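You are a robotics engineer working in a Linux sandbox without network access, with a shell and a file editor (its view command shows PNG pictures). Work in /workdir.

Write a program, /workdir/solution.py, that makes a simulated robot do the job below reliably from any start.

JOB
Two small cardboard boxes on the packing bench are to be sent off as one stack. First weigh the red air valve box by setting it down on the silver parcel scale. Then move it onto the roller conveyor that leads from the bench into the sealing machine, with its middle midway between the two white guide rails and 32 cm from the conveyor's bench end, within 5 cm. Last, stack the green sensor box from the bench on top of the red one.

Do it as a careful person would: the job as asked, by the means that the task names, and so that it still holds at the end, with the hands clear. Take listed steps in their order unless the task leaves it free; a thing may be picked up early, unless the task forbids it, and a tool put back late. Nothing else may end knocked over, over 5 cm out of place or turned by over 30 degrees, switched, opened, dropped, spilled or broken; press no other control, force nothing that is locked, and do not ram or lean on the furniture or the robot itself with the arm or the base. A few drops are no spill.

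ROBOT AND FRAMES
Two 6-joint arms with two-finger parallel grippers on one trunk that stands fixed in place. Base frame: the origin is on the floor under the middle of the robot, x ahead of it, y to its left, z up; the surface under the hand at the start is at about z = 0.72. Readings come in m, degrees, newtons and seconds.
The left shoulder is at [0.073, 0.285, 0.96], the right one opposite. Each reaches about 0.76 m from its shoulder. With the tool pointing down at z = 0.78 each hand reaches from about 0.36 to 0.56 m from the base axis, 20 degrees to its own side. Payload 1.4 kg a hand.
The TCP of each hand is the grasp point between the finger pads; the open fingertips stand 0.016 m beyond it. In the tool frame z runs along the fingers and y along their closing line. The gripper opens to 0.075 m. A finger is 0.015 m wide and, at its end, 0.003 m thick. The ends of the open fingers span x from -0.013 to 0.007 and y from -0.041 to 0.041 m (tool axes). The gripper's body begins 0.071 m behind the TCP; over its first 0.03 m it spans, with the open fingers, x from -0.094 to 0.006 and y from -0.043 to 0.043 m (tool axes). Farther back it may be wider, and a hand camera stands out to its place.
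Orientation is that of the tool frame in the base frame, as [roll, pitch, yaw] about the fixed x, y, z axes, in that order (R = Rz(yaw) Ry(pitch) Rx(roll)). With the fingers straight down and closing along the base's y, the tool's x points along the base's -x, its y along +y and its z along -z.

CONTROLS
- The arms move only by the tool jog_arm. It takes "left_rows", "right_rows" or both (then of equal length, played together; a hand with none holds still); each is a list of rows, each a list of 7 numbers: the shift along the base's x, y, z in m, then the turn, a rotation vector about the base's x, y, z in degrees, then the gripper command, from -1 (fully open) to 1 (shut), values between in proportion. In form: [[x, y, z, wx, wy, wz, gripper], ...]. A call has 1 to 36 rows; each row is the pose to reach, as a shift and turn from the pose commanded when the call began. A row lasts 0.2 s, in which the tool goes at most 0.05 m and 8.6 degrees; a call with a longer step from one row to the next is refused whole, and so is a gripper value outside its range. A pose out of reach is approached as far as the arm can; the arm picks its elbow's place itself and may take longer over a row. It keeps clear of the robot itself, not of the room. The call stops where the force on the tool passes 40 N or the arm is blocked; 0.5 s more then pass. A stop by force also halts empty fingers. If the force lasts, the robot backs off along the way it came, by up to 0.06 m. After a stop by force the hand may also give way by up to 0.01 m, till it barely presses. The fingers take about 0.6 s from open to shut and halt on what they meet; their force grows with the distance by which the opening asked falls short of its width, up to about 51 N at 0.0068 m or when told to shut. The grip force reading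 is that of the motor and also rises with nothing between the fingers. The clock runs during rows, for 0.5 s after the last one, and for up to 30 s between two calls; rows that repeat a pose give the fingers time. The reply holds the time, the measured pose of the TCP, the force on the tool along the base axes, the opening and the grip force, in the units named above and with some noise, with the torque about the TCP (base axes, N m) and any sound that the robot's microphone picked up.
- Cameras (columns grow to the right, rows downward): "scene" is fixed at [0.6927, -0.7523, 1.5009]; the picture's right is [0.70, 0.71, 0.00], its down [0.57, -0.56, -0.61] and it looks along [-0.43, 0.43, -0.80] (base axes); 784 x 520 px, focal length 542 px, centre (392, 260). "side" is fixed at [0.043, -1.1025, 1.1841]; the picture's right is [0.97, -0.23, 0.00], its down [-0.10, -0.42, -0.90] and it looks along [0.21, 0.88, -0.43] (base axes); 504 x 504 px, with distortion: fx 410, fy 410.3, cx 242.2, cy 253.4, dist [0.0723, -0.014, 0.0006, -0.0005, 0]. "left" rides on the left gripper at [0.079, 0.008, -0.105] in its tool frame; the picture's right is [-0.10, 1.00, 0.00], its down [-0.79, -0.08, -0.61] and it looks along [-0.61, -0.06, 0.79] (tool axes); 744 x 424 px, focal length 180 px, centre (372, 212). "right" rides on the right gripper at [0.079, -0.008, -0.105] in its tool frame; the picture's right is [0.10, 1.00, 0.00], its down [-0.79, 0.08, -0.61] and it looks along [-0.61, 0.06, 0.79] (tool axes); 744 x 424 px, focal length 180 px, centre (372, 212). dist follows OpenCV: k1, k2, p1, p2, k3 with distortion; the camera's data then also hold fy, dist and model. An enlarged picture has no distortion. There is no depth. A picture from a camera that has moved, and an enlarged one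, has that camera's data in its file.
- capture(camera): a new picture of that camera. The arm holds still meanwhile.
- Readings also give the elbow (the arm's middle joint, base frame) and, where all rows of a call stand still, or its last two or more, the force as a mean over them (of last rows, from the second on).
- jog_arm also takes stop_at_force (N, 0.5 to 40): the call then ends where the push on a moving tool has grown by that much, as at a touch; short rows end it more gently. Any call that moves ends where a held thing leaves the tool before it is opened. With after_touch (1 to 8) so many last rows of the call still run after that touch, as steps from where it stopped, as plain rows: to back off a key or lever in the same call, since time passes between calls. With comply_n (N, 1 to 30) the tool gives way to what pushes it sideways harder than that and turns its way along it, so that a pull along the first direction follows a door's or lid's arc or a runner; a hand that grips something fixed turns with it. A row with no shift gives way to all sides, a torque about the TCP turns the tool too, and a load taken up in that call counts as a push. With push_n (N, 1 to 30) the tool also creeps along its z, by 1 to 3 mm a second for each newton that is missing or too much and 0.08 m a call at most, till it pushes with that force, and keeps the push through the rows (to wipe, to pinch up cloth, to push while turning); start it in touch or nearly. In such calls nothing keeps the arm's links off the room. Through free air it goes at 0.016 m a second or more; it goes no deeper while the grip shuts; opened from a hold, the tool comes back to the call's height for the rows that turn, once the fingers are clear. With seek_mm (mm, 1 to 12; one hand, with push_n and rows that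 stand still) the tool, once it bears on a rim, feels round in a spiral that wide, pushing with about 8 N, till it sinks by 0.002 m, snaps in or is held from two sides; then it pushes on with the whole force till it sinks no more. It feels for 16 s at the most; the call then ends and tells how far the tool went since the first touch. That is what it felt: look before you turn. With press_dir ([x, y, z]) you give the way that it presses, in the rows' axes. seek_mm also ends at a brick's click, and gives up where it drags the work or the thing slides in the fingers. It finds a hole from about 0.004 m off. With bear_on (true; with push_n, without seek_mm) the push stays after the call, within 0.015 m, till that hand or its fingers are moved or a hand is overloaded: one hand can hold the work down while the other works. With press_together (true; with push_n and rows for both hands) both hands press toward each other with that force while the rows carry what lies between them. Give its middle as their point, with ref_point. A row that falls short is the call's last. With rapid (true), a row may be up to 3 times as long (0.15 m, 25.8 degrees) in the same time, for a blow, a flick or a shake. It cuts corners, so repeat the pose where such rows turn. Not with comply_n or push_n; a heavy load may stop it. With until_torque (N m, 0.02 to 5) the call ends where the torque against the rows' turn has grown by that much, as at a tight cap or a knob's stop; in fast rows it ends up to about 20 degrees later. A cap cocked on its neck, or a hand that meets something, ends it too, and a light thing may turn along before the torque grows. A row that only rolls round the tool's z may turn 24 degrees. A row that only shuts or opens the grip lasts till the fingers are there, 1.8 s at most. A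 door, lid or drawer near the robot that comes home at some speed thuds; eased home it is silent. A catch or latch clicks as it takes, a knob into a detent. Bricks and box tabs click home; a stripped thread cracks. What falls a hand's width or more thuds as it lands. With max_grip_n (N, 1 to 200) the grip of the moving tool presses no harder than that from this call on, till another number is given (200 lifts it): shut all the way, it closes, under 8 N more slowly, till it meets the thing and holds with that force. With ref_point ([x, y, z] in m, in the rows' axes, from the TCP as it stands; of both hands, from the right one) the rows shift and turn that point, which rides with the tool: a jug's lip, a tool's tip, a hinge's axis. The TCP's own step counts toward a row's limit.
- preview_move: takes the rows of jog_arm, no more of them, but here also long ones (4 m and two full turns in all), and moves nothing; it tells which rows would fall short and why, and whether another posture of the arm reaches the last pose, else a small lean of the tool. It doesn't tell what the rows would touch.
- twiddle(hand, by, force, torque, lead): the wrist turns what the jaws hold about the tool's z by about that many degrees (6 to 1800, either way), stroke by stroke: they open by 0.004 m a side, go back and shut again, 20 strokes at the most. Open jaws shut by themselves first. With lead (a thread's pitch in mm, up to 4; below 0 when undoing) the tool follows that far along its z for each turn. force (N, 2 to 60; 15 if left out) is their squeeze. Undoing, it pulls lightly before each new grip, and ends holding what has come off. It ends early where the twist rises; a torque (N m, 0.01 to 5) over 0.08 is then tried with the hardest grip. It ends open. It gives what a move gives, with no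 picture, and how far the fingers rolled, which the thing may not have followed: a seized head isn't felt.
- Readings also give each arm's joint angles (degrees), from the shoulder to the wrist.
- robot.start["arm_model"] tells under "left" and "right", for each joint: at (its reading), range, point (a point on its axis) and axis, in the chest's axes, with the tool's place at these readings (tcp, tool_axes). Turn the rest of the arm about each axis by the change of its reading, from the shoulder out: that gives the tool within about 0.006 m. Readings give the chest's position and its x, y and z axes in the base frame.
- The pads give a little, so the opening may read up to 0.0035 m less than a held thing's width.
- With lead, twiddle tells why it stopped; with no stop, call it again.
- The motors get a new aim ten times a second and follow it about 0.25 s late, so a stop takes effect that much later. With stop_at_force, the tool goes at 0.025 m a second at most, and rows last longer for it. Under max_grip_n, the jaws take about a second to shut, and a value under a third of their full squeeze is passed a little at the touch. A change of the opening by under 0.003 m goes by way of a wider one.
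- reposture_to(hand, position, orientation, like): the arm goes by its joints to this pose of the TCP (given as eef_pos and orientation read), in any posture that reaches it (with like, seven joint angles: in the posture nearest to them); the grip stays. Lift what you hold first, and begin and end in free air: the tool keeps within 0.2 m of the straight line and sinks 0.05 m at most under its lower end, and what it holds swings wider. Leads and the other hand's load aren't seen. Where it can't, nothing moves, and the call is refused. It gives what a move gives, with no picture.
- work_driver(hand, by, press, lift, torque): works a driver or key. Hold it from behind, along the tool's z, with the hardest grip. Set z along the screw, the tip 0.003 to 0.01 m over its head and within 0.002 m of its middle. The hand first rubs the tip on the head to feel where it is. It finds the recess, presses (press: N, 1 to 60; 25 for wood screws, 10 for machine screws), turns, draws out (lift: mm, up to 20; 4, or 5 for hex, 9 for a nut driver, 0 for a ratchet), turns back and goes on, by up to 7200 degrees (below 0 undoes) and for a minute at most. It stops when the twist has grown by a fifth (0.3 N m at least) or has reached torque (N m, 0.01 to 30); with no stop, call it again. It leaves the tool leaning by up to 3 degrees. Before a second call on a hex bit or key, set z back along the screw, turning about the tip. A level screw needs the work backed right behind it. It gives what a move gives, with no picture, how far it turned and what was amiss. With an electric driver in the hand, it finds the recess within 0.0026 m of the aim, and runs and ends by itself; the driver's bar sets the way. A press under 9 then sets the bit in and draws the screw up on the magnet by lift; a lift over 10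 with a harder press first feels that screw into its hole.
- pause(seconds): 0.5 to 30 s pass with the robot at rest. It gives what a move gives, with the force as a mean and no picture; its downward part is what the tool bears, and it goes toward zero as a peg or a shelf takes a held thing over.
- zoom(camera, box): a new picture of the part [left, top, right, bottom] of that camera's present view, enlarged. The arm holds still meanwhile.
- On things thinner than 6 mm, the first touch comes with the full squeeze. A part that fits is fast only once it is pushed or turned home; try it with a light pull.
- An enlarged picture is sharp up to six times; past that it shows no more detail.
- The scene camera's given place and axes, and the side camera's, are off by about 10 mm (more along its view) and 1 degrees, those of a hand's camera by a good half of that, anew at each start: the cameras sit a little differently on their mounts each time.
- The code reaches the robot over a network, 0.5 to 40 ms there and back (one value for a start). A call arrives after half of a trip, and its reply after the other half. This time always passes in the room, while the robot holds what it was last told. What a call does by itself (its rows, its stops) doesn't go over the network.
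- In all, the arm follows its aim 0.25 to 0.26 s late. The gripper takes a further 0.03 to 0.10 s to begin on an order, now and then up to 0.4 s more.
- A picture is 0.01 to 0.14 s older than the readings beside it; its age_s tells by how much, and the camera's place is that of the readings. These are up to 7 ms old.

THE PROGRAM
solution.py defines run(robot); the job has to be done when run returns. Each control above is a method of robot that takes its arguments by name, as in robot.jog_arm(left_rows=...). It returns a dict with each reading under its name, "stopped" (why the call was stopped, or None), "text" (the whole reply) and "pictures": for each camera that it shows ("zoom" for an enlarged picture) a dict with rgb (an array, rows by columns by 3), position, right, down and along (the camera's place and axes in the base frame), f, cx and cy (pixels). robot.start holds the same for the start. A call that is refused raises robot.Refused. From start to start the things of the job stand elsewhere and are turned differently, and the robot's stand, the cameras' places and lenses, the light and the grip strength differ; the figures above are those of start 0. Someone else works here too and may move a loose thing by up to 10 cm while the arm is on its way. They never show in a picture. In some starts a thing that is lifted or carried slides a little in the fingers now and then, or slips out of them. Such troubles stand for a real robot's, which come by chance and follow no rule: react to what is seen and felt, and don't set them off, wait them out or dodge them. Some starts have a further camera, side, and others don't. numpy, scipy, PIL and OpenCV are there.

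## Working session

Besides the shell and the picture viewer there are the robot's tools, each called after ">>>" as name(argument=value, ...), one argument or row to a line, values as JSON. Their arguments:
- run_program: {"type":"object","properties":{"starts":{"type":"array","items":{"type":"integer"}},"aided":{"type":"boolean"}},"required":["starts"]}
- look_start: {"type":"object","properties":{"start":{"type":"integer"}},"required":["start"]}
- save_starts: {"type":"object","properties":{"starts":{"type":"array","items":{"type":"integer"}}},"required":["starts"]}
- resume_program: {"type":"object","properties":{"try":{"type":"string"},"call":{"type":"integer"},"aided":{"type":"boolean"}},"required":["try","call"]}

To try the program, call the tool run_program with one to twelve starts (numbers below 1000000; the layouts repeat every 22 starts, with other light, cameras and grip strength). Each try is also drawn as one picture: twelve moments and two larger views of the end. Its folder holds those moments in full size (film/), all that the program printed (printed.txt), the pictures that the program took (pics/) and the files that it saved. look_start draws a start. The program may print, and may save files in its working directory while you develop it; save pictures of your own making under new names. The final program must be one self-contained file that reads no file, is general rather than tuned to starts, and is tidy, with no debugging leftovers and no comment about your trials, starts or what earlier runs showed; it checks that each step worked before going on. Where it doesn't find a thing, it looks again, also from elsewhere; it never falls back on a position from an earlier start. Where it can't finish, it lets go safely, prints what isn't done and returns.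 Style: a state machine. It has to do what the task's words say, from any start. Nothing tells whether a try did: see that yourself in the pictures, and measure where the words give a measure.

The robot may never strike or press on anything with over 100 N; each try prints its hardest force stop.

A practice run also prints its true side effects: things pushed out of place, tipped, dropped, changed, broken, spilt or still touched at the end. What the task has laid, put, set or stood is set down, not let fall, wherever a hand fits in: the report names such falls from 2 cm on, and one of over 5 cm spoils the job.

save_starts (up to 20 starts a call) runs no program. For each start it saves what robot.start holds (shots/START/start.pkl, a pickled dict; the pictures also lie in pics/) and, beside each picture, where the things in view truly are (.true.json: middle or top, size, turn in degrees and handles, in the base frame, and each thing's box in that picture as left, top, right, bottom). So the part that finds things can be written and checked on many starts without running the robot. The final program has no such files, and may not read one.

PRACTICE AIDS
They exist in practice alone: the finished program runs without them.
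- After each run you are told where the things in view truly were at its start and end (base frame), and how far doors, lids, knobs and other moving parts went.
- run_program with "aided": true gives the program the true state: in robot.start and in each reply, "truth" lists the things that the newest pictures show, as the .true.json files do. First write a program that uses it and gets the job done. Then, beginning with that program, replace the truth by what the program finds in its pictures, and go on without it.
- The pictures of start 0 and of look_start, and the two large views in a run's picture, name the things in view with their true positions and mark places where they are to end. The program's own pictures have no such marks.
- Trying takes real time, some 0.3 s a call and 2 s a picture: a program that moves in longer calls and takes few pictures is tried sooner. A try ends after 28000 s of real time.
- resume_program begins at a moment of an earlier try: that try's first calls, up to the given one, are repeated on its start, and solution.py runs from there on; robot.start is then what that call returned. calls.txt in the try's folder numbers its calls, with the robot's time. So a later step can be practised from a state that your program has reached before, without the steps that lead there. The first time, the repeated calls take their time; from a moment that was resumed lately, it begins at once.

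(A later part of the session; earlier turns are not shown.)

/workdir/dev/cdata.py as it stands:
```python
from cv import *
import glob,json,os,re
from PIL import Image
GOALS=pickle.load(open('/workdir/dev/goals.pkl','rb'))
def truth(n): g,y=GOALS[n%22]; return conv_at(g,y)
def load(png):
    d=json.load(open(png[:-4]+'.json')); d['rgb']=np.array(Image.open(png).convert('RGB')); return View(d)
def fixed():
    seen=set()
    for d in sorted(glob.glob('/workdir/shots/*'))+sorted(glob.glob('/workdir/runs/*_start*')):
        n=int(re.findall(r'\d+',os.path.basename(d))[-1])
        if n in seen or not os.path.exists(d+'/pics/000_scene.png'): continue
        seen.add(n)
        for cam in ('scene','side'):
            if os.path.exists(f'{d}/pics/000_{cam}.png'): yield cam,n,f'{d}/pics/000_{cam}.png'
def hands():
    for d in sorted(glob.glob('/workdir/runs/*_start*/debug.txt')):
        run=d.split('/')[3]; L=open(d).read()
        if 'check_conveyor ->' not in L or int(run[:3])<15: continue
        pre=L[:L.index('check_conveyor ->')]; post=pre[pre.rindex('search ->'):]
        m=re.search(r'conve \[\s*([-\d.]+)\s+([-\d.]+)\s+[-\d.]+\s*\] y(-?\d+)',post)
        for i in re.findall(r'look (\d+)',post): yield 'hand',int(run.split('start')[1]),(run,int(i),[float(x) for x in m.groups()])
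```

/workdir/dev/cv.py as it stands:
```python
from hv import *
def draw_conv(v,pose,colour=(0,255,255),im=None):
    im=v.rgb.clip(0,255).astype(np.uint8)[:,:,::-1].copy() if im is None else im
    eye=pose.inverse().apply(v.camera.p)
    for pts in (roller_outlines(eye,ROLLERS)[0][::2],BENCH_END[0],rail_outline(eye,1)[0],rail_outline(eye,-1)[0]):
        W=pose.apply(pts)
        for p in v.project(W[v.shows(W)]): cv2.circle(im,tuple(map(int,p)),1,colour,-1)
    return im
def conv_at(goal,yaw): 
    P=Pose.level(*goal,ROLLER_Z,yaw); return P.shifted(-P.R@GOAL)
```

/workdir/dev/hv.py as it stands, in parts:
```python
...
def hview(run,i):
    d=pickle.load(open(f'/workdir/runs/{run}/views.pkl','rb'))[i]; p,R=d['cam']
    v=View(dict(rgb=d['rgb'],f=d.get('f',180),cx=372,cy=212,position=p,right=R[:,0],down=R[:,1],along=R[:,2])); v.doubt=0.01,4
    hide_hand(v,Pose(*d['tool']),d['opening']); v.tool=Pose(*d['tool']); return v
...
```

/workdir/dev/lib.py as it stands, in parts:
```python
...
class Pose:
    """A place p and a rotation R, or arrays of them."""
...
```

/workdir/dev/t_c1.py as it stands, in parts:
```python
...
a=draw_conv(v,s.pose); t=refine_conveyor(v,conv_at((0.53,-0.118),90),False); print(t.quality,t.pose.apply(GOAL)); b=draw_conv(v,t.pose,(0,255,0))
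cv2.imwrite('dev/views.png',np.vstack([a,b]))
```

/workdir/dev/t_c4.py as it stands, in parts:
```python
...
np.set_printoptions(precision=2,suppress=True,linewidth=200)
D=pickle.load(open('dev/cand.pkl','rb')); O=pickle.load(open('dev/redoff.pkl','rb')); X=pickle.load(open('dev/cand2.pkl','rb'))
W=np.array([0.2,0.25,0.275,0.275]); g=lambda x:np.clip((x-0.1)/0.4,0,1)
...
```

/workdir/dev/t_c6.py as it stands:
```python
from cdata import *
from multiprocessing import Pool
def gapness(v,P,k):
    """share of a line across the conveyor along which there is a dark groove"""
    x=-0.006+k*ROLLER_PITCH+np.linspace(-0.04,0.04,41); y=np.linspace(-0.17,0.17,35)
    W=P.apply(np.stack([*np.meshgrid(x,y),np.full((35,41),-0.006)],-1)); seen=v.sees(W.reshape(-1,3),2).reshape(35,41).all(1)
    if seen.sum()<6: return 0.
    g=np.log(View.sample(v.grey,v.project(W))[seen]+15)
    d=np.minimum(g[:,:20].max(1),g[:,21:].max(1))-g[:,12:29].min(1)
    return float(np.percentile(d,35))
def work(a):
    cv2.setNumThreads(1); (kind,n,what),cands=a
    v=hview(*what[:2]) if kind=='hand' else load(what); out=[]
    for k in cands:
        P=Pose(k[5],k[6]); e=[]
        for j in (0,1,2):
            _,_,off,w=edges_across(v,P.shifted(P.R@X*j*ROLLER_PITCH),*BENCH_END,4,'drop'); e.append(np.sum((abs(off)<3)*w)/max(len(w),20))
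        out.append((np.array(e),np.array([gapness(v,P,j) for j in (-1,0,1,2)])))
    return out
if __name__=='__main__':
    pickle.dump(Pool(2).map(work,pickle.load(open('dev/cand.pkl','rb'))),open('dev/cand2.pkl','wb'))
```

```bash
cd /workdir && sed -i 's/return float(np.percentile(d,35))/return float(np.percentile(d,PCT))/; s/^def gapness/PCT=int(sys.argv[1]) if len(sys.argv)>1 else 35\ndef gapness/' dev/t_c6.py && python dev/t_c6.py 15 && python dev/t_c4.py | grep -v " end \| old " ; cat > dev/t_c7.py <<'E'
from cdata import *
D=pickle.load(open('dev/cand.pkl','rb')); O=pickle.load(open('dev/redoff.pkl','rb')); ims=[]; done=set()
for (c,cands),o in zip(D,O):
    if (c[0],c[1]) in (('hand',1048),('hand',1085),('scene',1047),('scene',1045),('scene',1098),('scene',1082)) and c[:2] not in done:
        done.add(c[:2]); v=hview(*c[2][:2]) if c[0]=='hand' else load(c[2]); o=np.zeros(3) if o is None else o
        k=min(cands,key=lambda k:abs((k[0]-o)[0])); im=draw_conv(v,Pose(k[5],k[6])); cv2.putText(im,f'{c[0]} {c[1]} {np.round(k[0]-o)[:2]}',(5,25),0,0.8,(0,0,255),2); ims.append(cv2.resize(im,(600,380)))
cv2.imwrite('dev/views.png',np.vstack([np.hstack(ims[i:i+2]) for i in (0,2,4)]))
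E
python dev/t_c7.py
```

```text
scene gap 113 margin [-0.18  0.01  0.17  0.64] q [0.4  0.51 0.78] worst [(-0.18, 1047, -0.01), (-0.01, 4, 0.44), (0.0, 2006, 0.42), (0.02, 1051, 0.46)]
scene gap+ 113 margin [-0.21  0.13  0.25  0.62] q [0.4  0.45 0.75] worst [(-0.21, 1047, -0.09), (0.12, 4, 0.43), (0.13, 2006, 0.41), (0.13, 38, 0.5)]
  groove depth at -1,0,1,2 pitches, pct 1,10,50,90,99 [[0.15, 1.11, 1.43, 1.74, 1.92], [0.01, 0.12, 0.79, 1.08, 1.14], [0.0, 0.01, 0.02, 0.03, 0.04], [0.0, 0.01, 0.01, 0.03, 0.03]]
side gap 97 margin [-0.23 -0.15 -0.03  0.46] q [0.18 0.28 0.71] worst [(-0.23, 22, 0.51), (-0.18, 17, 0.18), (-0.14, 2018, 0.29), (-0.14, 1104, 0.17)]
side gap+ 97 margin [-0.11 -0.07  0.07  0.45] q [0.14 0.25 0.68] worst [(-0.11, 22, 0.39), (-0.09, 17, 0.12), (-0.07, 1104, 0.14), (-0.02, 2018, 0.25)]
  groove depth at -1,0,1,2 pitches, pct 1,10,50,90,99 [[0.03, 0.45, 0.77, 1.05, 1.37], [0.01, 0.03, 0.46, 0.79, 0.88], [0.0, 0.01, 0.02, 0.03, 0.04], [0.0, 0.01, 0.02, 0.03, 0.06]]
hand gap 80 margin [0.12 0.22 0.5  0.62] q [0.64 0.81 0.91] worst [(0.12, 1105, 0.74), (0.21, 1085, 0.61), (0.23, 1085, 0.6), (0.44, 5, 0.66)]
hand gap+ 80 margin [0.05 0.27 0.5  0.63] q [0.66 0.78 0.86] worst [(0.05, 1105, 0.71), (0.27, 1085, 0.64), (0.28, 1085, 0.68), (0.31, 5, 0.59)]
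  groove depth at -1,0,1,2 pitches, pct 1,10,50,90,99 [[0.76, 0.85, 1.0, 1.48, 1.65], [0.69, 0.8, 0.92, 0.99, 1.16], [0.0, 0.01, 0.02, 0.04, 0.41], [0.0, 0.0, 0.01, 0.02, 0.03]]
```

View /workdir/dev/views.png

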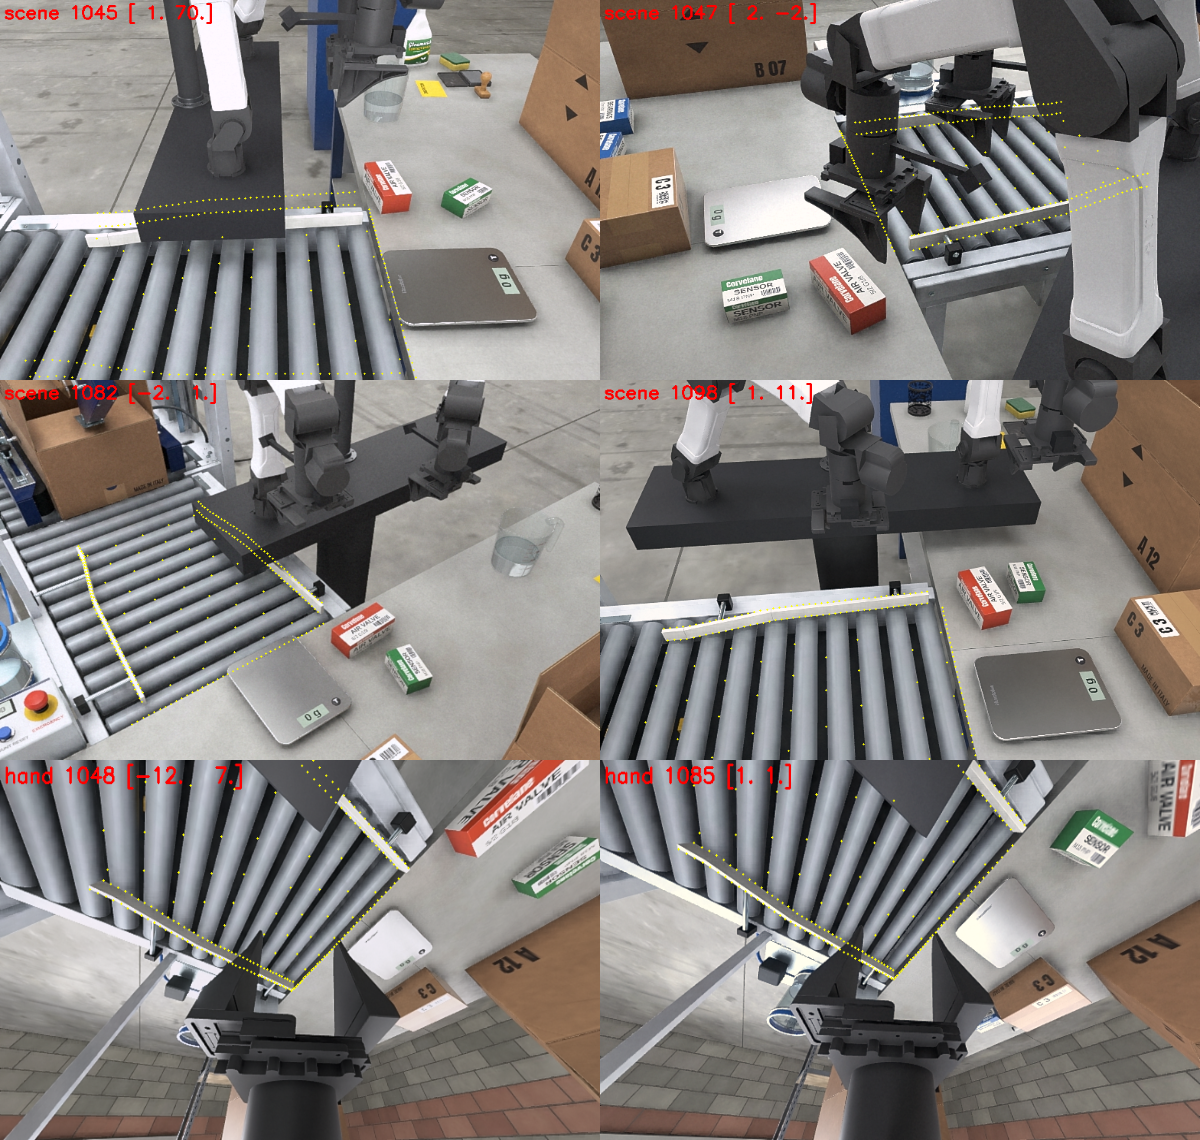

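```bash
cd /workdir; wc -l src/*; cat src/e_conveyor.py
```

```text
  124 src/a_geometry.py
  189 src/b_view.py
  204 src/c_box.py
   81 src/d_scale.py
  110 src/e_conveyor.py
   47 src/f_fingers.py
   79 src/g_linkage.py
  158 src/h_arm.py
  219 src/i_planning.py
  171 src/j_world.py
  539 src/k_job.py
 1921 total
# ------------------------------------------------------------------------------------ conveyor

# The conveyor's frame lies in the roller tops at the bench end, midway between the guide rails,
# with x toward the bench.
ROLLER_Z = 0.72
ROLLER_PITCH, ROLLER_RADIUS = 0.0615, 0.022
ROLLERS = -0.037 - ROLLER_PITCH * np.arange(9)
BENCH_END = line_points([-0.005, -0.25, 0.002], [-0.005, 0.2, 0.002], -X, 40)
RAIL_X = np.array([-0.55, -0.50, -0.34, -0.025])
RAIL_Y = np.array([0.166, 0.167, 0.198, 0.212])
RAIL_HALF, RAIL_LOW, RAIL_HIGH = 0.004, 0.011, 0.039
GOAL = np.array([-0.32, 0.0, 0.0])


def roller_outlines(eye, places):
    """Points and normals along the far side of each roller, as seen from a place."""
    lines = []
    for x in places:
        axis = np.array([x, 0, -ROLLER_RADIUS])
        sight = (axis - eye) * [1, 0, 1]
        away = np.copysign(1, sight[0])
        lean = 90 + np.degrees(np.arcsin(min(ROLLER_RADIUS / np.linalg.norm(sight), 1)))
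        edge = axis + ROLLER_RADIUS * turn(-away * lean * Y) @ unit(sight)
        lines.append(line_points(edge - 0.15 * Y, edge + 0.15 * Y, away * X, 9))
    return tuple(map(np.concatenate, zip(*lines)))


def rail_outline(eye, side):
    """Points and normals along both outlines of one guide rail, as seen from a place."""
    x = np.linspace(RAIL_X[0] + 0.01, RAIL_X[-1] - 0.01, 44)
    y = side * np.interp(x, RAIL_X, RAIL_Y)
    points = [np.stack([x, y + face * RAIL_HALF,
                        np.where(face * (eye[1] - y) > RAIL_HALF, RAIL_LOW, RAIL_HIGH)], axis=1)
              for face in (-1, 1)]
    return np.concatenate(points), np.repeat([-Y, Y], len(x), axis=0)


def guess_conveyor(view, near, within, bench, cell=0.005):
    """The pose at which a field of evenly spaced stripes ends, toward a place on the bench."""
    def stripes(frame):
        rgb, seen = view.plan(frame.shifted(-0.01 * Z), within + 0.35, cell)
        light = np.log(rgb.mean(axis=2) + 15)
        return (light - cv2.GaussianBlur(light, (0, 0), 0.025 / cell)) * seen, seen

    detail, _ = stripes(Pose.level(near[0], near[1], ROLLER_Z, 0))
    fx, fy = np.meshgrid(*[np.fft.fftfreq(1024, cell)] * 2)
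    spectrum = np.abs(np.fft.fft2(np.tanh(detail / 0.2), fx.shape))
    peak = np.argmax(spectrum * (np.abs(np.hypot(fx, fy) * ROLLER_PITCH - 1) < 0.12))
    template = np.ones((int(0.52 / cell), int(0.7 / cell)), np.float32)
    template[:, int(0.55 / cell):] = -2
    guesses = []
    for flip in (0, 180):
        frame = Pose.level(near[0], near[1], ROLLER_Z, heading([fx.flat[peak], fy.flat[peak]]) + flip)
        detail, seen = stripes(frame)
        wave = detail * np.exp(2j * np.pi * np.arange(len(seen)) * cell / ROLLER_PITCH)
        blur = (0.015 / cell, 0.025 / cell)
        share = np.abs(ndimage.gaussian_filter(wave, blur)) / np.sqrt(
            ndimage.gaussian_filter(detail ** 2, blur) + 0.05 ** 2)
        striped = np.clip((share - 0.35) / 0.15, -0.5, 1) * seen
        match = cv2.matchTemplate(striped.astype(np.float32), template, cv2.TM_CCORR)
        x, y = (np.array(cv2.minMaxLoc(match)[3]) - len(seen) // 2) * cell + [0.53, 0.31]
        guesses.append(frame @ Pose.level(x, y, 0, 0))
    return max(guesses, key=lambda pose: pose.inverse().apply(bench)[0])


def refine_conveyor(view, guess, roughly=True):
    """Fits the rollers, then finds the rails along them and, for a rough guess, the bench end."""
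    def rollers(pose, reach, places=ROLLERS):
        outlines = roller_outlines(pose.inverse().apply(view.camera.p), places)
        return [edges_across(view, pose, *outlines, reach, "drop")]

    def rails(pose, reach):
        eye = pose.inverse().apply(view.camera.p)
        return [edges_across(view, pose, *rail_outline(eye, side), reach, "drop") for side in (-1, 1)]

    def whole(pose, reach):
        bench_end = edges_across(view, pose, *BENCH_END, reach, "drop")
        return rollers(pose, reach) + [bench_end] + rails(pose, reach)

    def support(parts, within=1.6):
        return np.array([np.sum((np.abs(offsets) < within) * weights) / max(len(weights), 20)
                         for _, _, offsets, weights in parts])

    def slid(pose, axis, shifts):
        return [pose.shifted(pose.R @ axis * shift) for shift in shifts]

    def fit(start, measure, reaches):
        return fit_edges(view, start, measure, reaches, lambda pose: np.append(
            level(pose), (pose.p - start.p) @ start.R[:, 1] / 0.01))

    def ending_at(pose):
        pose = max(slid(pose, Y, np.arange(-0.15, 0.15, 0.004) / (1 if roughly else 5)),
                   key=lambda option: support(rails(option, 3), 2).sum())
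        pose, _ = fit(pose, whole, reaches[1:])
        shares = support(whole(pose, 3))
        beyond = support(rollers(pose, 4, ROLLERS[:2] + 2 * ROLLER_PITCH), 3)[0]
        return Sighting(pose, float(shares @ [0.2, 0.25, 0.275, 0.275] - 0.3 * beyond))

    level = resting_prior(guess, *view.doubt)
    per_metre = view.f / np.linalg.norm(guess.apply(GOAL / 2) - view.camera.p)
    reaches = [max(length * per_metre, 2.5) for length in (0.02, 0.014, 0.008, 0.005)]
    fitted, _ = max((fit(start, rollers, reaches) for start in slid(guess, X, (-0.02, 0, 0.02))),
                    key=lambda result: result[1])
    return best_of(map(ending_at, slid(fitted, X, ROLLER_PITCH * np.arange(-2, 3) if roughly else [0])))


def find_conveyor(view, near, within, bench):
    return refine_conveyor(view, guess_conveyor(view, near, within, bench))
```

```bash
cd /workdir; cat src/k_job.py
```

```text
# ------------------------------------------------------------------------------- state machine

WORK_AREA, WORK_RADIUS = np.array([0.35, -0.15, BENCH_Z]), 0.62
SURE, LIKELY = 0.7, 0.45        # qualities of a sighting
HOVER, CLOSE = 0.095, 0.045     # heights of the hand above a grasp
CARRY = 0.042                   # height of a held box above its place
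AWKWARD = 3.0                   # the cost of a grasp above which sliding the box is thought of
MAX_STEPS, MAX_DRAGS = 200, 12


def name_of(thing):
    return getattr(thing, "name", thing)


class Job:
    """Each state is a method that does one step, checks it, and returns the next state."""

    def __init__(self, robot):
        self.robot, self.world = robot, World()
        self.arms = [Arm(robot, "right", 0), Arm(robot, "left", 30)]
        self.box = self.destination = None
        self.hold = None        # the planned pose of the tool in the box's frame
        self.held = None        # while the box is in the hand, its pose in the tool's frame
        self.drag = None        # the planned way to slide the box
        self.dragged_from = []  # the places from which that has been begun
        self.lost = None        # a thing that has gone missing, and its last pose
        self.last_stop = HOME   # where the hand was when a move last failed
        self.conveyor_checked = False
        self.second_looks = 0   # taken from beside the place for the box in the hand
        self.visits = Counter()

    def run(self):
        state = self.search
        for _ in range(MAX_STEPS):
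            self.visits[state.__name__] += 1
            try:
                state = state()
            except (Blocked, self.robot.Refused, ValueError, cv2.error) as trouble:
                print(f"{state.__name__}: {trouble}")
                state = self.recover
            if state is None:
                return
        self.give_up()

    # States

    def search(self):
        """Looks for whatever is missing, from more and more places."""
        world = self.world
        best = {thing: NOT_SEEN for thing, pose in world.poses.items() if pose is None}
        for camera, view in self.viewpoints():
            for thing in [thing for thing in best if world.poses[thing] is None]:
                bench = best["scale"].pose if "scale" in best else world.poses["scale"]
                best[thing] = best_of([best[thing], self.find(thing, camera, view, bench)])
                if best[thing].quality > (LIKELY if thing == "conveyor" else SURE):
                    world.poses[thing] = world.settled(thing, best[thing].pose)
            if all(pose is not None for pose in world.poses.values()):
                break
        for thing, sighting in best.items():
            if sighting.quality < LIKELY:
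                print(f"The {name_of(thing)} is nowhere to be seen.")
                return self.give_up
            world.poses[thing] = world.settled(thing, sighting.pose)
        if self.held is not None:
            return self.carry
        return self.choose if self.conveyor_checked else self.check_conveyor

    def look_again(self):
        """Looks for a thing that has just gone missing around its last place."""
        thing, last = self.lost
        view = self.survey(last.p)
        sighting = self.find_near(thing, view, last.p, 0.25)
        if sighting.quality < SURE:
            return self.search
        self.note(thing, sighting.pose, view)
        return self.choose if self.held is None else self.carry

    def check_conveyor(self):
        """Measures the conveyor with a hand camera, which sees both rails."""
        world, rough, best = self.world, self.world.poses["conveyor"], NOT_SEEN
        for along, length in ((-0.15, 0.2), (-0.05, 0.1), (-0.25, 0.28)):
            spot = rough.apply(along * X)
            arm = self.use(min(self.arms, key=lambda arm: flat_distance(arm.linkage.base, spot)))
            away = flat_distance(arm.linkage.base, spot) - length
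            self.travel(arm.stretched(heading(spot - arm.linkage.base), np.clip(away, 0.24, 0.4), 0.96))
            view = arm.look()
            sighting = refine_conveyor(view, rough)
            if sighting.quality > max(best.quality, 0.55):
                pose = arm.learn(sighting.pose, view)
                pose = pose.turned(turn(Z * np.clip(wrap(rough.yaw - pose.yaw), -4, 4)), arm.reading.p)
                best = Sighting(Pose.level(*pose.p[:2], ROLLER_Z, pose.yaw), sighting.quality)
            if best.quality > SURE:
                break
        if best is not NOT_SEEN:
            world.poses["conveyor"] = best.pose
            shift = (best.pose.p - rough.p) * [1, 1, 0]
            for thing in (RED, GREEN, "scale") if np.linalg.norm(shift) < 0.045 else ():
                world.poses[thing] = world.poses[thing].shifted(shift)
        elif self.visits["check_conveyor"] == 1:
            world.poses["conveyor"] = None
            return self.search
        self.conveyor_checked = True
        return self.choose

    def choose(self):
        """Decides which box is to go where next."""
        world = self.world
        for box in (RED, GREEN):
            world.note_clear_place(box)
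        if not world.weighed:
            self.box, self.destination = RED, "scale"
        elif world.red_on_goal() and world.green_on_red():
            return self.finish
        elif world.red_on_goal():
            self.box, self.destination = GREEN, RED
        elif flat_distance(world.poses[GREEN].p, world.goal) < 0.1:
            self.box, self.destination = GREEN, "bench"
        else:
            self.box, self.destination = RED, "conveyor"
        return self.approach

    def approach(self):
        """Brings a hand above the box, until the box is seen where the plan expects it."""
        world, box = self.world, self.box
        expected, obstacles = world.poses[box], world.obstacles(box)
        targets = world.targets(self.arms, box, self.destination)
        pick = plan_pick(self.arms, box, expected, targets, obstacles)
        if pick.cost > AWKWARD and len(self.dragged_from) < MAX_DRAGS:
            shifts, costs = world.shifts(self.arms, box, targets)
            self.drag = plan_drag(self.arms, box, expected, shifts, costs, obstacles)
            in_vain = sum(flat_distance(place, expected.p) < 0.025 for place in self.dragged_from)
            if self.drag.cost + 1.5 * in_vain < pick.cost:
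                return self.after_look(self.survey(expected.p), self.draw_nearer)
        if not np.isfinite(pick.cost):
            return self.after_look(self.survey(expected.p), self.give_up)
        self.hold, arm = pick.hold, self.use(pick.arm)
        self.travel(arm.within_reach(raised(expected @ self.hold, HOVER)))
        return self.after_look(arm.look(), self.grasp)

    def draw_nearer(self):
        """Hooks a box that cannot be gripped where it lies, and slides it to a better place."""
        world, box, arm = self.world, self.box, self.use(self.drag.arm)
        hook, stroke = self.drag.hook, self.drag.shift / np.ceil(np.linalg.norm(self.drag.shift) / 0.04)
        self.dragged_from.append(world.poses[box].p)
        arm.set_grip(1, max_grip_n=GRIP_FORCE)
        self.travel(arm.within_reach(hook.shifted(world.poses[box].p + 0.055 * Z)))
        for above in (0.04, 0.02):
            tool = hook.shifted(world.poses[box].p + above * Z)
            arm.follow([arm.within_reach(tool, 0.001)], 0.01, 0.004)
            if not self.is_in_place(box, arm.look()):
                break
        else:
            start = world.poses[box].p
            arm.lower(arm.within_reach(hook.shifted(start - 0.008 * Z), 0.001))
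            for _ in range(6):
                arm.follow([arm.pose.shifted(stroke)], 0.007, 0.03)
                world.poses[box] = world.poses[box].shifted(stroke * 0.8)
                follows = self.is_in_place(box, arm.look())
                if not follows or np.linalg.norm(start + self.drag.shift - world.poses[box].p) < 0.025:
                    break
        arm.follow([arm.within_reach(arm.pose.shifted(0.07 * Z))], 0.015)
        arm.set_grip(-1)
        return self.after_look(self.survey(world.poses[box].p), self.choose)

    def grasp(self):
        """Lowers the open fingers around the box, shuts them, and lifts it."""
        world, box, arm = self.world, self.box, self.arm
        for height, step in ((CLOSE, 0.015), (0.0, 0.006)):
            tool = raised(world.poses[box] @ self.hold, height)
            arm.follow([arm.within_reach(tool, 0.001)], step, 0.0025)
            if not self.is_in_place(box, arm.look()):
                self.withdraw()
                return self.after_look(arm.look(), self.choose)
        arm.set_grip(1, max_grip_n=GRIP_FORCE)
        if not self.is_gripping():
            raise Blocked(f"the fingers missed the {box.name}")
        self.held = arm.pose.inverse() @ world.poses[box]
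        self.held.p[1], self.second_looks = 0, 0
        self.withdraw()
        self.sight_held(arm.look())
        return self.carry if self.is_held_well() else self.regrip

    def regrip(self):
        """Puts a box that has slid in the fingers back down, for a new grip."""
        self.put_down()
        return self.after_look(self.arm.look(), self.choose)

    def carry(self):
        """Takes the box toward its place, and looks at that place from beside it."""
        world, arm = self.world, self.arm
        target, support = self.pick_target()
        if target is None:
            return self.regrip
        if support in ("scale", RED):
            self.travel(self.lookout(target))
            view = arm.look()
            self.sight_held(view)
            if not self.sight(support, view):
                return self.lose(support)
            if support is RED and not world.red_on_goal():
                self.destination = "bench"
        return self.set_down

    def set_down(self):
        """Lowers the box onto its place and lets go."""
        world, box, arm = self.world, self.box, self.arm
        for attempt in range(3):
            target, support = self.pick_target()
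            if target is None:
                return self.regrip
            above = arm.within_reach((target @ self.held.inverse()).shifted(CARRY * Z))
            if attempt and arm.pose.is_near(above, 0.02, 10):
                break
            self.travel(above)
            view = arm.look()
            self.sight_held(view)
            if not self.confirm(support, view) and self.second_looks < 2:
                self.second_looks += 1
                return self.carry
        tool = target @ self.held.inverse()
        arm.follow([arm.within_reach(tool.shifted(0.014 * Z), 0.001)], 0.012, 0.003)
        beyond, within = (0.005, 0.018) if target.lean < 5 else (0.028, 0.03)   # to tip, it must touch
        arm.lower(tool.shifted(-beyond * Z))
        if not arm.pose.is_near(tool, within, 8):
            raise Blocked(f"the {box.name} did not come down on its place")
        self.let_go()
        return self.check_placing

    def check_placing(self):
        """Sees where the box has come to rest; on the scale it is left time to be weighed."""
        world, box, arm = self.world, self.box, self.arm
        arm.wait(2.0 if self.destination == "scale" else 0.5)
        view = arm.look()
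        if not self.sight(box, view):
            return self.lose(box)
        if self.destination == "scale" and world.red_on_scale():
            print("The red box is weighed.")
            world.weighed = True
        if self.destination == "conveyor" and world.rests_on(RED, world.goal, 0.035):
            world.delivered = world.poses[RED].p - RED.half[2] * Z
        return self.choose

    def recover(self):
        """After a stopped move: finds out whether the box is still in the hand, and backs off."""
        if self.visits["recover"] > 12:
            return self.give_up
        self.arm.wait(1.0)
        if self.held is not None and not self.is_gripping():
            print(f"The {self.box.name} has left the hand.")
            self.world.poses[self.box], self.held = self.arm.pose @ self.held, None
            self.arm.set_grip(-1)
            return self.lose(self.box)
        if self.held is None:
            self.arm.set_grip(-1)
        is_stuck = self.arm.pose.is_near(self.last_stop, 0.01, 3)
        self.last_stop = self.arm.pose
        if is_stuck and self.held is None:
            self.arm.unwind()
        elif self.arm.pose.p[2] < BENCH_Z + HOVER:
            self.withdraw()
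        if any(pose is None for pose in self.world.poses.values()):
            return self.search
        return self.choose if self.held is None else self.carry

    def finish(self):
        """Makes sure that the stack stands as it should, and takes the hands away."""
        world, is_first = self.world, self.visits["finish"] == 1
        view = self.arm.look() if is_first else self.survey(world.poses[GREEN].p)
        if not self.sight(GREEN, view):
            return self.lose(GREEN)
        red_shows = self.sight(RED, view)   # where it does not, the green box's height tells of it
        stands = world.red_on_goal() and world.green_on_red(0.02)
        if is_first and not (red_shows and stands):
            return self.finish
        if not stands:
            return self.choose
        self.park(self.arm)
        print("Done: the red box is weighed and lies on the conveyor, with the green box on top.")
        return None

    def give_up(self):
        """Sets down what the hand holds, takes the hand away and tells what is not done."""
        world, arm = self.world, self.arm
        try:
            if self.held is not None:
                self.put_down()
            arm.set_grip(-1)
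            self.park(arm)
        except (Blocked, self.robot.Refused) as trouble:
            print(f"give_up: {trouble}")
        print("Not done:", "; ".join(world.steps_left()) or "the last check")
        return None

    def after_look(self, view, state):
        """That state, if a view shows the box where it is expected; else the state that sees to it."""
        expected = self.world.poses[self.box]
        if not self.sight(self.box, view):
            return self.lose(self.box)
        return state if self.world.poses[self.box].is_near(expected, 0.02, 12) else self.choose

    def lose(self, thing):
        self.lost, self.world.poses[thing] = (thing, self.world.poses[thing]), None
        return self.look_again

    # Looking

    def viewpoints(self):
        """Views from the fixed cameras, again with the arms out of their way, then from the hands."""
        fixed = [camera for camera in ("scene", "side") if camera in self.robot.start["pictures"]]
        for again in (False, True):
            for camera in fixed:
                yield camera, View(self.robot.capture(camera=camera)["pictures"][camera])
            yield self.arm.hand, self.hand_view()
            if not again and self.held is None:
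                for arm in self.arms:
                    self.park(arm)
        for arm in self.arms if self.held is None else [self.arm]:
            for direction in (0, -45, -85, 35) if arm.hand == "right" else (0, -40, 35):
                self.use(arm)
                self.travel(arm.stretched(direction if direction > -80 else -75, 0.3, 0.96))
                yield arm.hand, self.hand_view()

    def survey(self, place):
        """A hand's view of a place from above and from the shoulder's side."""
        if self.held is None:
            self.use(min(self.arms, key=lambda arm: flat_distance(arm.linkage.base, place)
                         + 0.08 * arm.is_parked))
        arm, away = self.arm, place - self.arm.linkage.base
        length = np.hypot(*away[:2]) - 0.06
        self.travel(arm.within_reach(arm.stretched(heading(away), max(length, 0.22), 0.89,
                                                   np.interp(length, (0.4, 0.6), (0, 35)))))
        return self.hand_view()

    def hand_view(self):
        view = self.arm.look()
        if self.held is not None:
            view.hide((self.arm.pose @ self.held).apply(self.box.corners))
        return view

    def find(self, thing, camera, view, bench):
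        """The best sighting of a thing anywhere in a view, checked enlarged if it is doubtful."""
        if thing == "conveyor":
            return find_conveyor(view, WORK_AREA - 0.1 * Y, 0.55, bench.p) if bench else NOT_SEEN
        sighting = self.find_near(thing, view, WORK_AREA, WORK_RADIUS)
        if 0.2 < sighting.quality <= SURE:
            middle = view.project(sighting.pose.p)
            half = (0.17 if thing == "scale" else 0.11) * view.f / view.depth(sighting.pose.p)
            box = np.clip([middle - half, middle + half], 0, view.size).astype(int).ravel().tolist()
            zoom = View(self.robot.zoom(camera=camera, box=box)["pictures"]["zoom"], like=view)
            sighting = self.find_near(thing, zoom, sighting.pose.p, 0.05)
        return sighting

    def find_near(self, thing, view, near, within):
        if thing == "scale":
            return find_scale(view, near, within)
        floor = self.world.floor(thing, near) if within < 0.3 else BENCH_Z
        finder = self.finder(thing, view, floor)
        best = finder.propped(finder.search(floor, near, within))
        for rests, sunk in ((FALLEN, 0), (WEDGED, 0.015)):
            if best.quality <= SURE and (rests is FALLEN or self.conveyor_checked):
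                other = finder.propped(finder.search(floor - sunk, near, within, rests))
                best = other if other.quality > best.quality + 0.15 else best
        return best

    def finder(self, box, view, floor):
        """A finder for a box on a floor; a green box that lies on the red one is hidden from it."""
        green = self.world.poses[GREEN]
        if box is RED and self.held is None and green and green.p[2] > ROLLER_Z + RED.size[2]:
            view.hide(green.apply(GREEN.corners))
        return BoxFinder(box, view, on_mirror=floor == SCALE_Z)

    def sight(self, thing, view):
        """Finds a thing again in a hand's view, at or near its last place; tells whether it did."""
        last = self.world.poses[thing]
        if thing == "scale":
            sighting = refine_scale(view, last)
        else:
            finder = self.finder(thing, view, self.world.floor(thing, last.p))
            sighting = finder.propped(finder.refine(last))
            if sighting.quality < SURE and finder.overlap(last) > 0.88:     # it has not moved
                return True
        if sighting.quality < SURE:
            other = self.find_near(thing, view, last.p, 0.16)
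            if thing != "scale" and other.pose is not None:     # its plain end looks alike all round
                unturned = finder.refine(Pose(other.pose.p, last.R))
                other = unturned if unturned.quality > other.quality - 0.03 else other
            to_beat = sighting.quality + 0.05 if sighting.quality > LIKELY else LIKELY
            if other.quality > to_beat and (other.quality > 0.6 or other.pose.is_near(last, 0.04, 30)):
                sighting = other
        if sighting.quality > LIKELY:
            self.note(thing, sighting.pose, view)
        return sighting.quality > LIKELY

    def is_in_place(self, box, view):
        expected = self.world.poses[box]
        return self.sight(box, view) and self.world.poses[box].is_near(expected, 0.02, 15)

    def note(self, thing, pose, view):
        """Keeps the pose in which a hand's view shows a thing at rest."""
        if thing == "scale":
            self.world.poses[thing] = self.world.settled(thing, self.arm.learn(pose, view))
        else:
            self.world.poses[thing] = self.arm.learn(pose, view, self.world.settled(thing, pose).p[2])

    def sight_held(self, view):
        """Finds the box between the fingers, and hides it from what else is sought in the view."""
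        if not self.is_gripping():
            raise Blocked("the hand is empty")
        tool = self.arm.pose
        sighting = BoxFinder(self.box, view).in_hand(tool, tool @ self.held)
        if sighting.quality > 0.35:
            self.held = tool.inverse() @ sighting.pose
        view.hide((tool @ self.held).apply(self.box.corners))

    def confirm(self, support, view):
        """Refines the pose of a support from above it; tells whether it is still there."""
        if support == "bench":
            return True
        poses, last = self.world.poses, self.world.poses[support]
        if support == "conveyor":
            sighting = refine_conveyor(view, last, roughly=False)
            shift = last.inverse().apply(sighting.pose.apply(GOAL)) - GOAL
            if sighting.quality > 0.3:      # a long shift along the conveyor may be the next roller's
                poses[support] = last.shifted(last.R @ (shift * [abs(shift[0]) < 0.02, 1, 0]))
            return True
        sighting = refine_scale(view, last) if support == "scale" else BoxFinder(RED, view).refine(last)
        shift = (sighting.pose.p - last.p) * [1, 1, 0]
        if sighting.quality < 0.35 or np.linalg.norm(shift) > 0.022:
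            return False
        if support is RED:
            poses[support] = self.arm.learn(sighting.pose, view, last.p[2])
        else:
            poses[support] = last.shifted(shift)
        return True

    def is_gripping(self):
        if self.held is None:
            return 0.035 < self.arm.opening < 0.068
        return abs(self.arm.opening - self.box.size[np.abs(self.held.R[1]).argmax()]) < 0.007

    def is_held_well(self):
        """Whether the pads still lie on the box's sides."""
        pads = self.held.inverse().apply(0.004 * Z)
        return np.all(np.abs(pads) < self.box.half)

    # Moving

    def use(self, arm):
        """Makes an arm the working one, with the other out of its way."""
        for other in self.arms:
            if other is not arm:
                self.park(other)
        self.arm = arm
        return arm

    def park(self, arm):
        if not arm.is_parked:
            self.travel(arm.parking, arm)

    def load(self):
        """Points of the hand and of what it holds, in the tool's frame."""
        if self.held is None:
            return HAND if self.arm.grip < 0 else SHUT_HAND
        return np.vstack([HAND, self.held.apply(outline(self.box))])

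    def travel(self, end, arm=None):
        """Swings the hand to a pose, over the known things; a box is carried low, in case it slips."""
        arm = arm or self.arm
        start, obstacles = arm.pose, self.world.obstacles(self.box if self.held else None)
        lowest, margin = (min, 0.025) if self.held else (max, 0.015)
        for lift in np.arange(0, 0.15, 0.01):
            height = lowest(start.p[2], end.p[2]) + lift
            first, last = (arm.within_reach(pose.shifted((height - pose.p[2]) * Z))
                           for pose in (start, end))
            path = arm.sweep(first, last)
            sagging = Pose.stack([first, *path]).shifted(-margin * Z)
            if (clearance(sagging, self.load(), obstacles).min() > 0.015
                    and sagging.apply(self.load())[..., 2].min() > BENCH_Z):
                break
        arm.follow([first, *path, end], 0.03 if self.held else 0.04)

    def withdraw(self):
        """Lifts the hand clear of the box, or the box clear of what it lay on."""
        arm, tool = self.arm, self.arm.pose
        if self.held is None:
            path = [raised(tool, CLOSE), raised(tool, HOVER)]
        else:
            path = [tool.shifted(CARRY * Z)]
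        arm.follow([arm.within_reach(pose, 0.001) for pose in path], 0.015)

    def put_down(self):
        """Lowers the box onto what is under it, level if the hand can hold it so, and lets go."""
        world, box, arm = self.world, self.box, self.arm
        pose = arm.pose @ self.held
        level = world.settled(box, pose) @ self.held.inverse()
        if np.isfinite(effort(arm, Pose.stack([level]), world.obstacles(box))[0]):
            arm.follow([Pose(arm.pose.p, level.R)], 0.015)
            pose = arm.pose @ self.held
        drop = pose.apply(box.corners)[:, 2].min() - world.floor(box, pose.p)
        arm.lower(arm.pose.shifted(-(drop + 0.005) * Z))
        self.let_go()

    def let_go(self):
        self.world.poses[self.box] = self.world.settled(self.box, self.arm.pose @ self.held)
        self.held = None
        self.arm.release()
        self.withdraw()

    def pick_target(self):
        """The best place for the box as it is held now, and what that place is on."""
        world, box, arm = self.world, self.box, self.arm
        targets = world.targets(self.arms, box, self.destination).both_ways()
        hold = self.held.inverse()
        costs = placing_costs(arm, Pose.stack([hold]), targets, world.obstacles(box))[:, 0]
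        tools = targets.poses @ hold
        costs += arm.way_cost(tools) + np.minimum(np.linalg.norm(tools.p - arm.pose.p, axis=1), 0.1)
        if not np.isfinite(costs).any():
            return None, None
        target = targets.poses[costs.argmin()]
        return target, "bench" if world.floor(box, target.p) == BENCH_Z else self.destination

    def lookout(self, target):
        """A pose from which the place for the held box shows beside that box."""
        arm, tool = self.arm, target @ self.held.inverse()
        aside = 0.15 if self.destination == "scale" else 0.11
        options = [arm.within_reach(tool.shifted(CARRY * Z + side * aside * target.R[:, 1]))
                   for side in (-1, 1)]

        def cost(pose):
            room = clearance(pose, self.load(), self.world.obstacles(self.box))
            way = flat_distance(pose.p, arm.reading.p) + flat_distance(pose.p, arm.linkage.base) / 2
            return way + (room < 0.02 or arm.spare(pose) < 0)

        return min(options, key=cost)


def run(robot):
    Job(robot).run()
```

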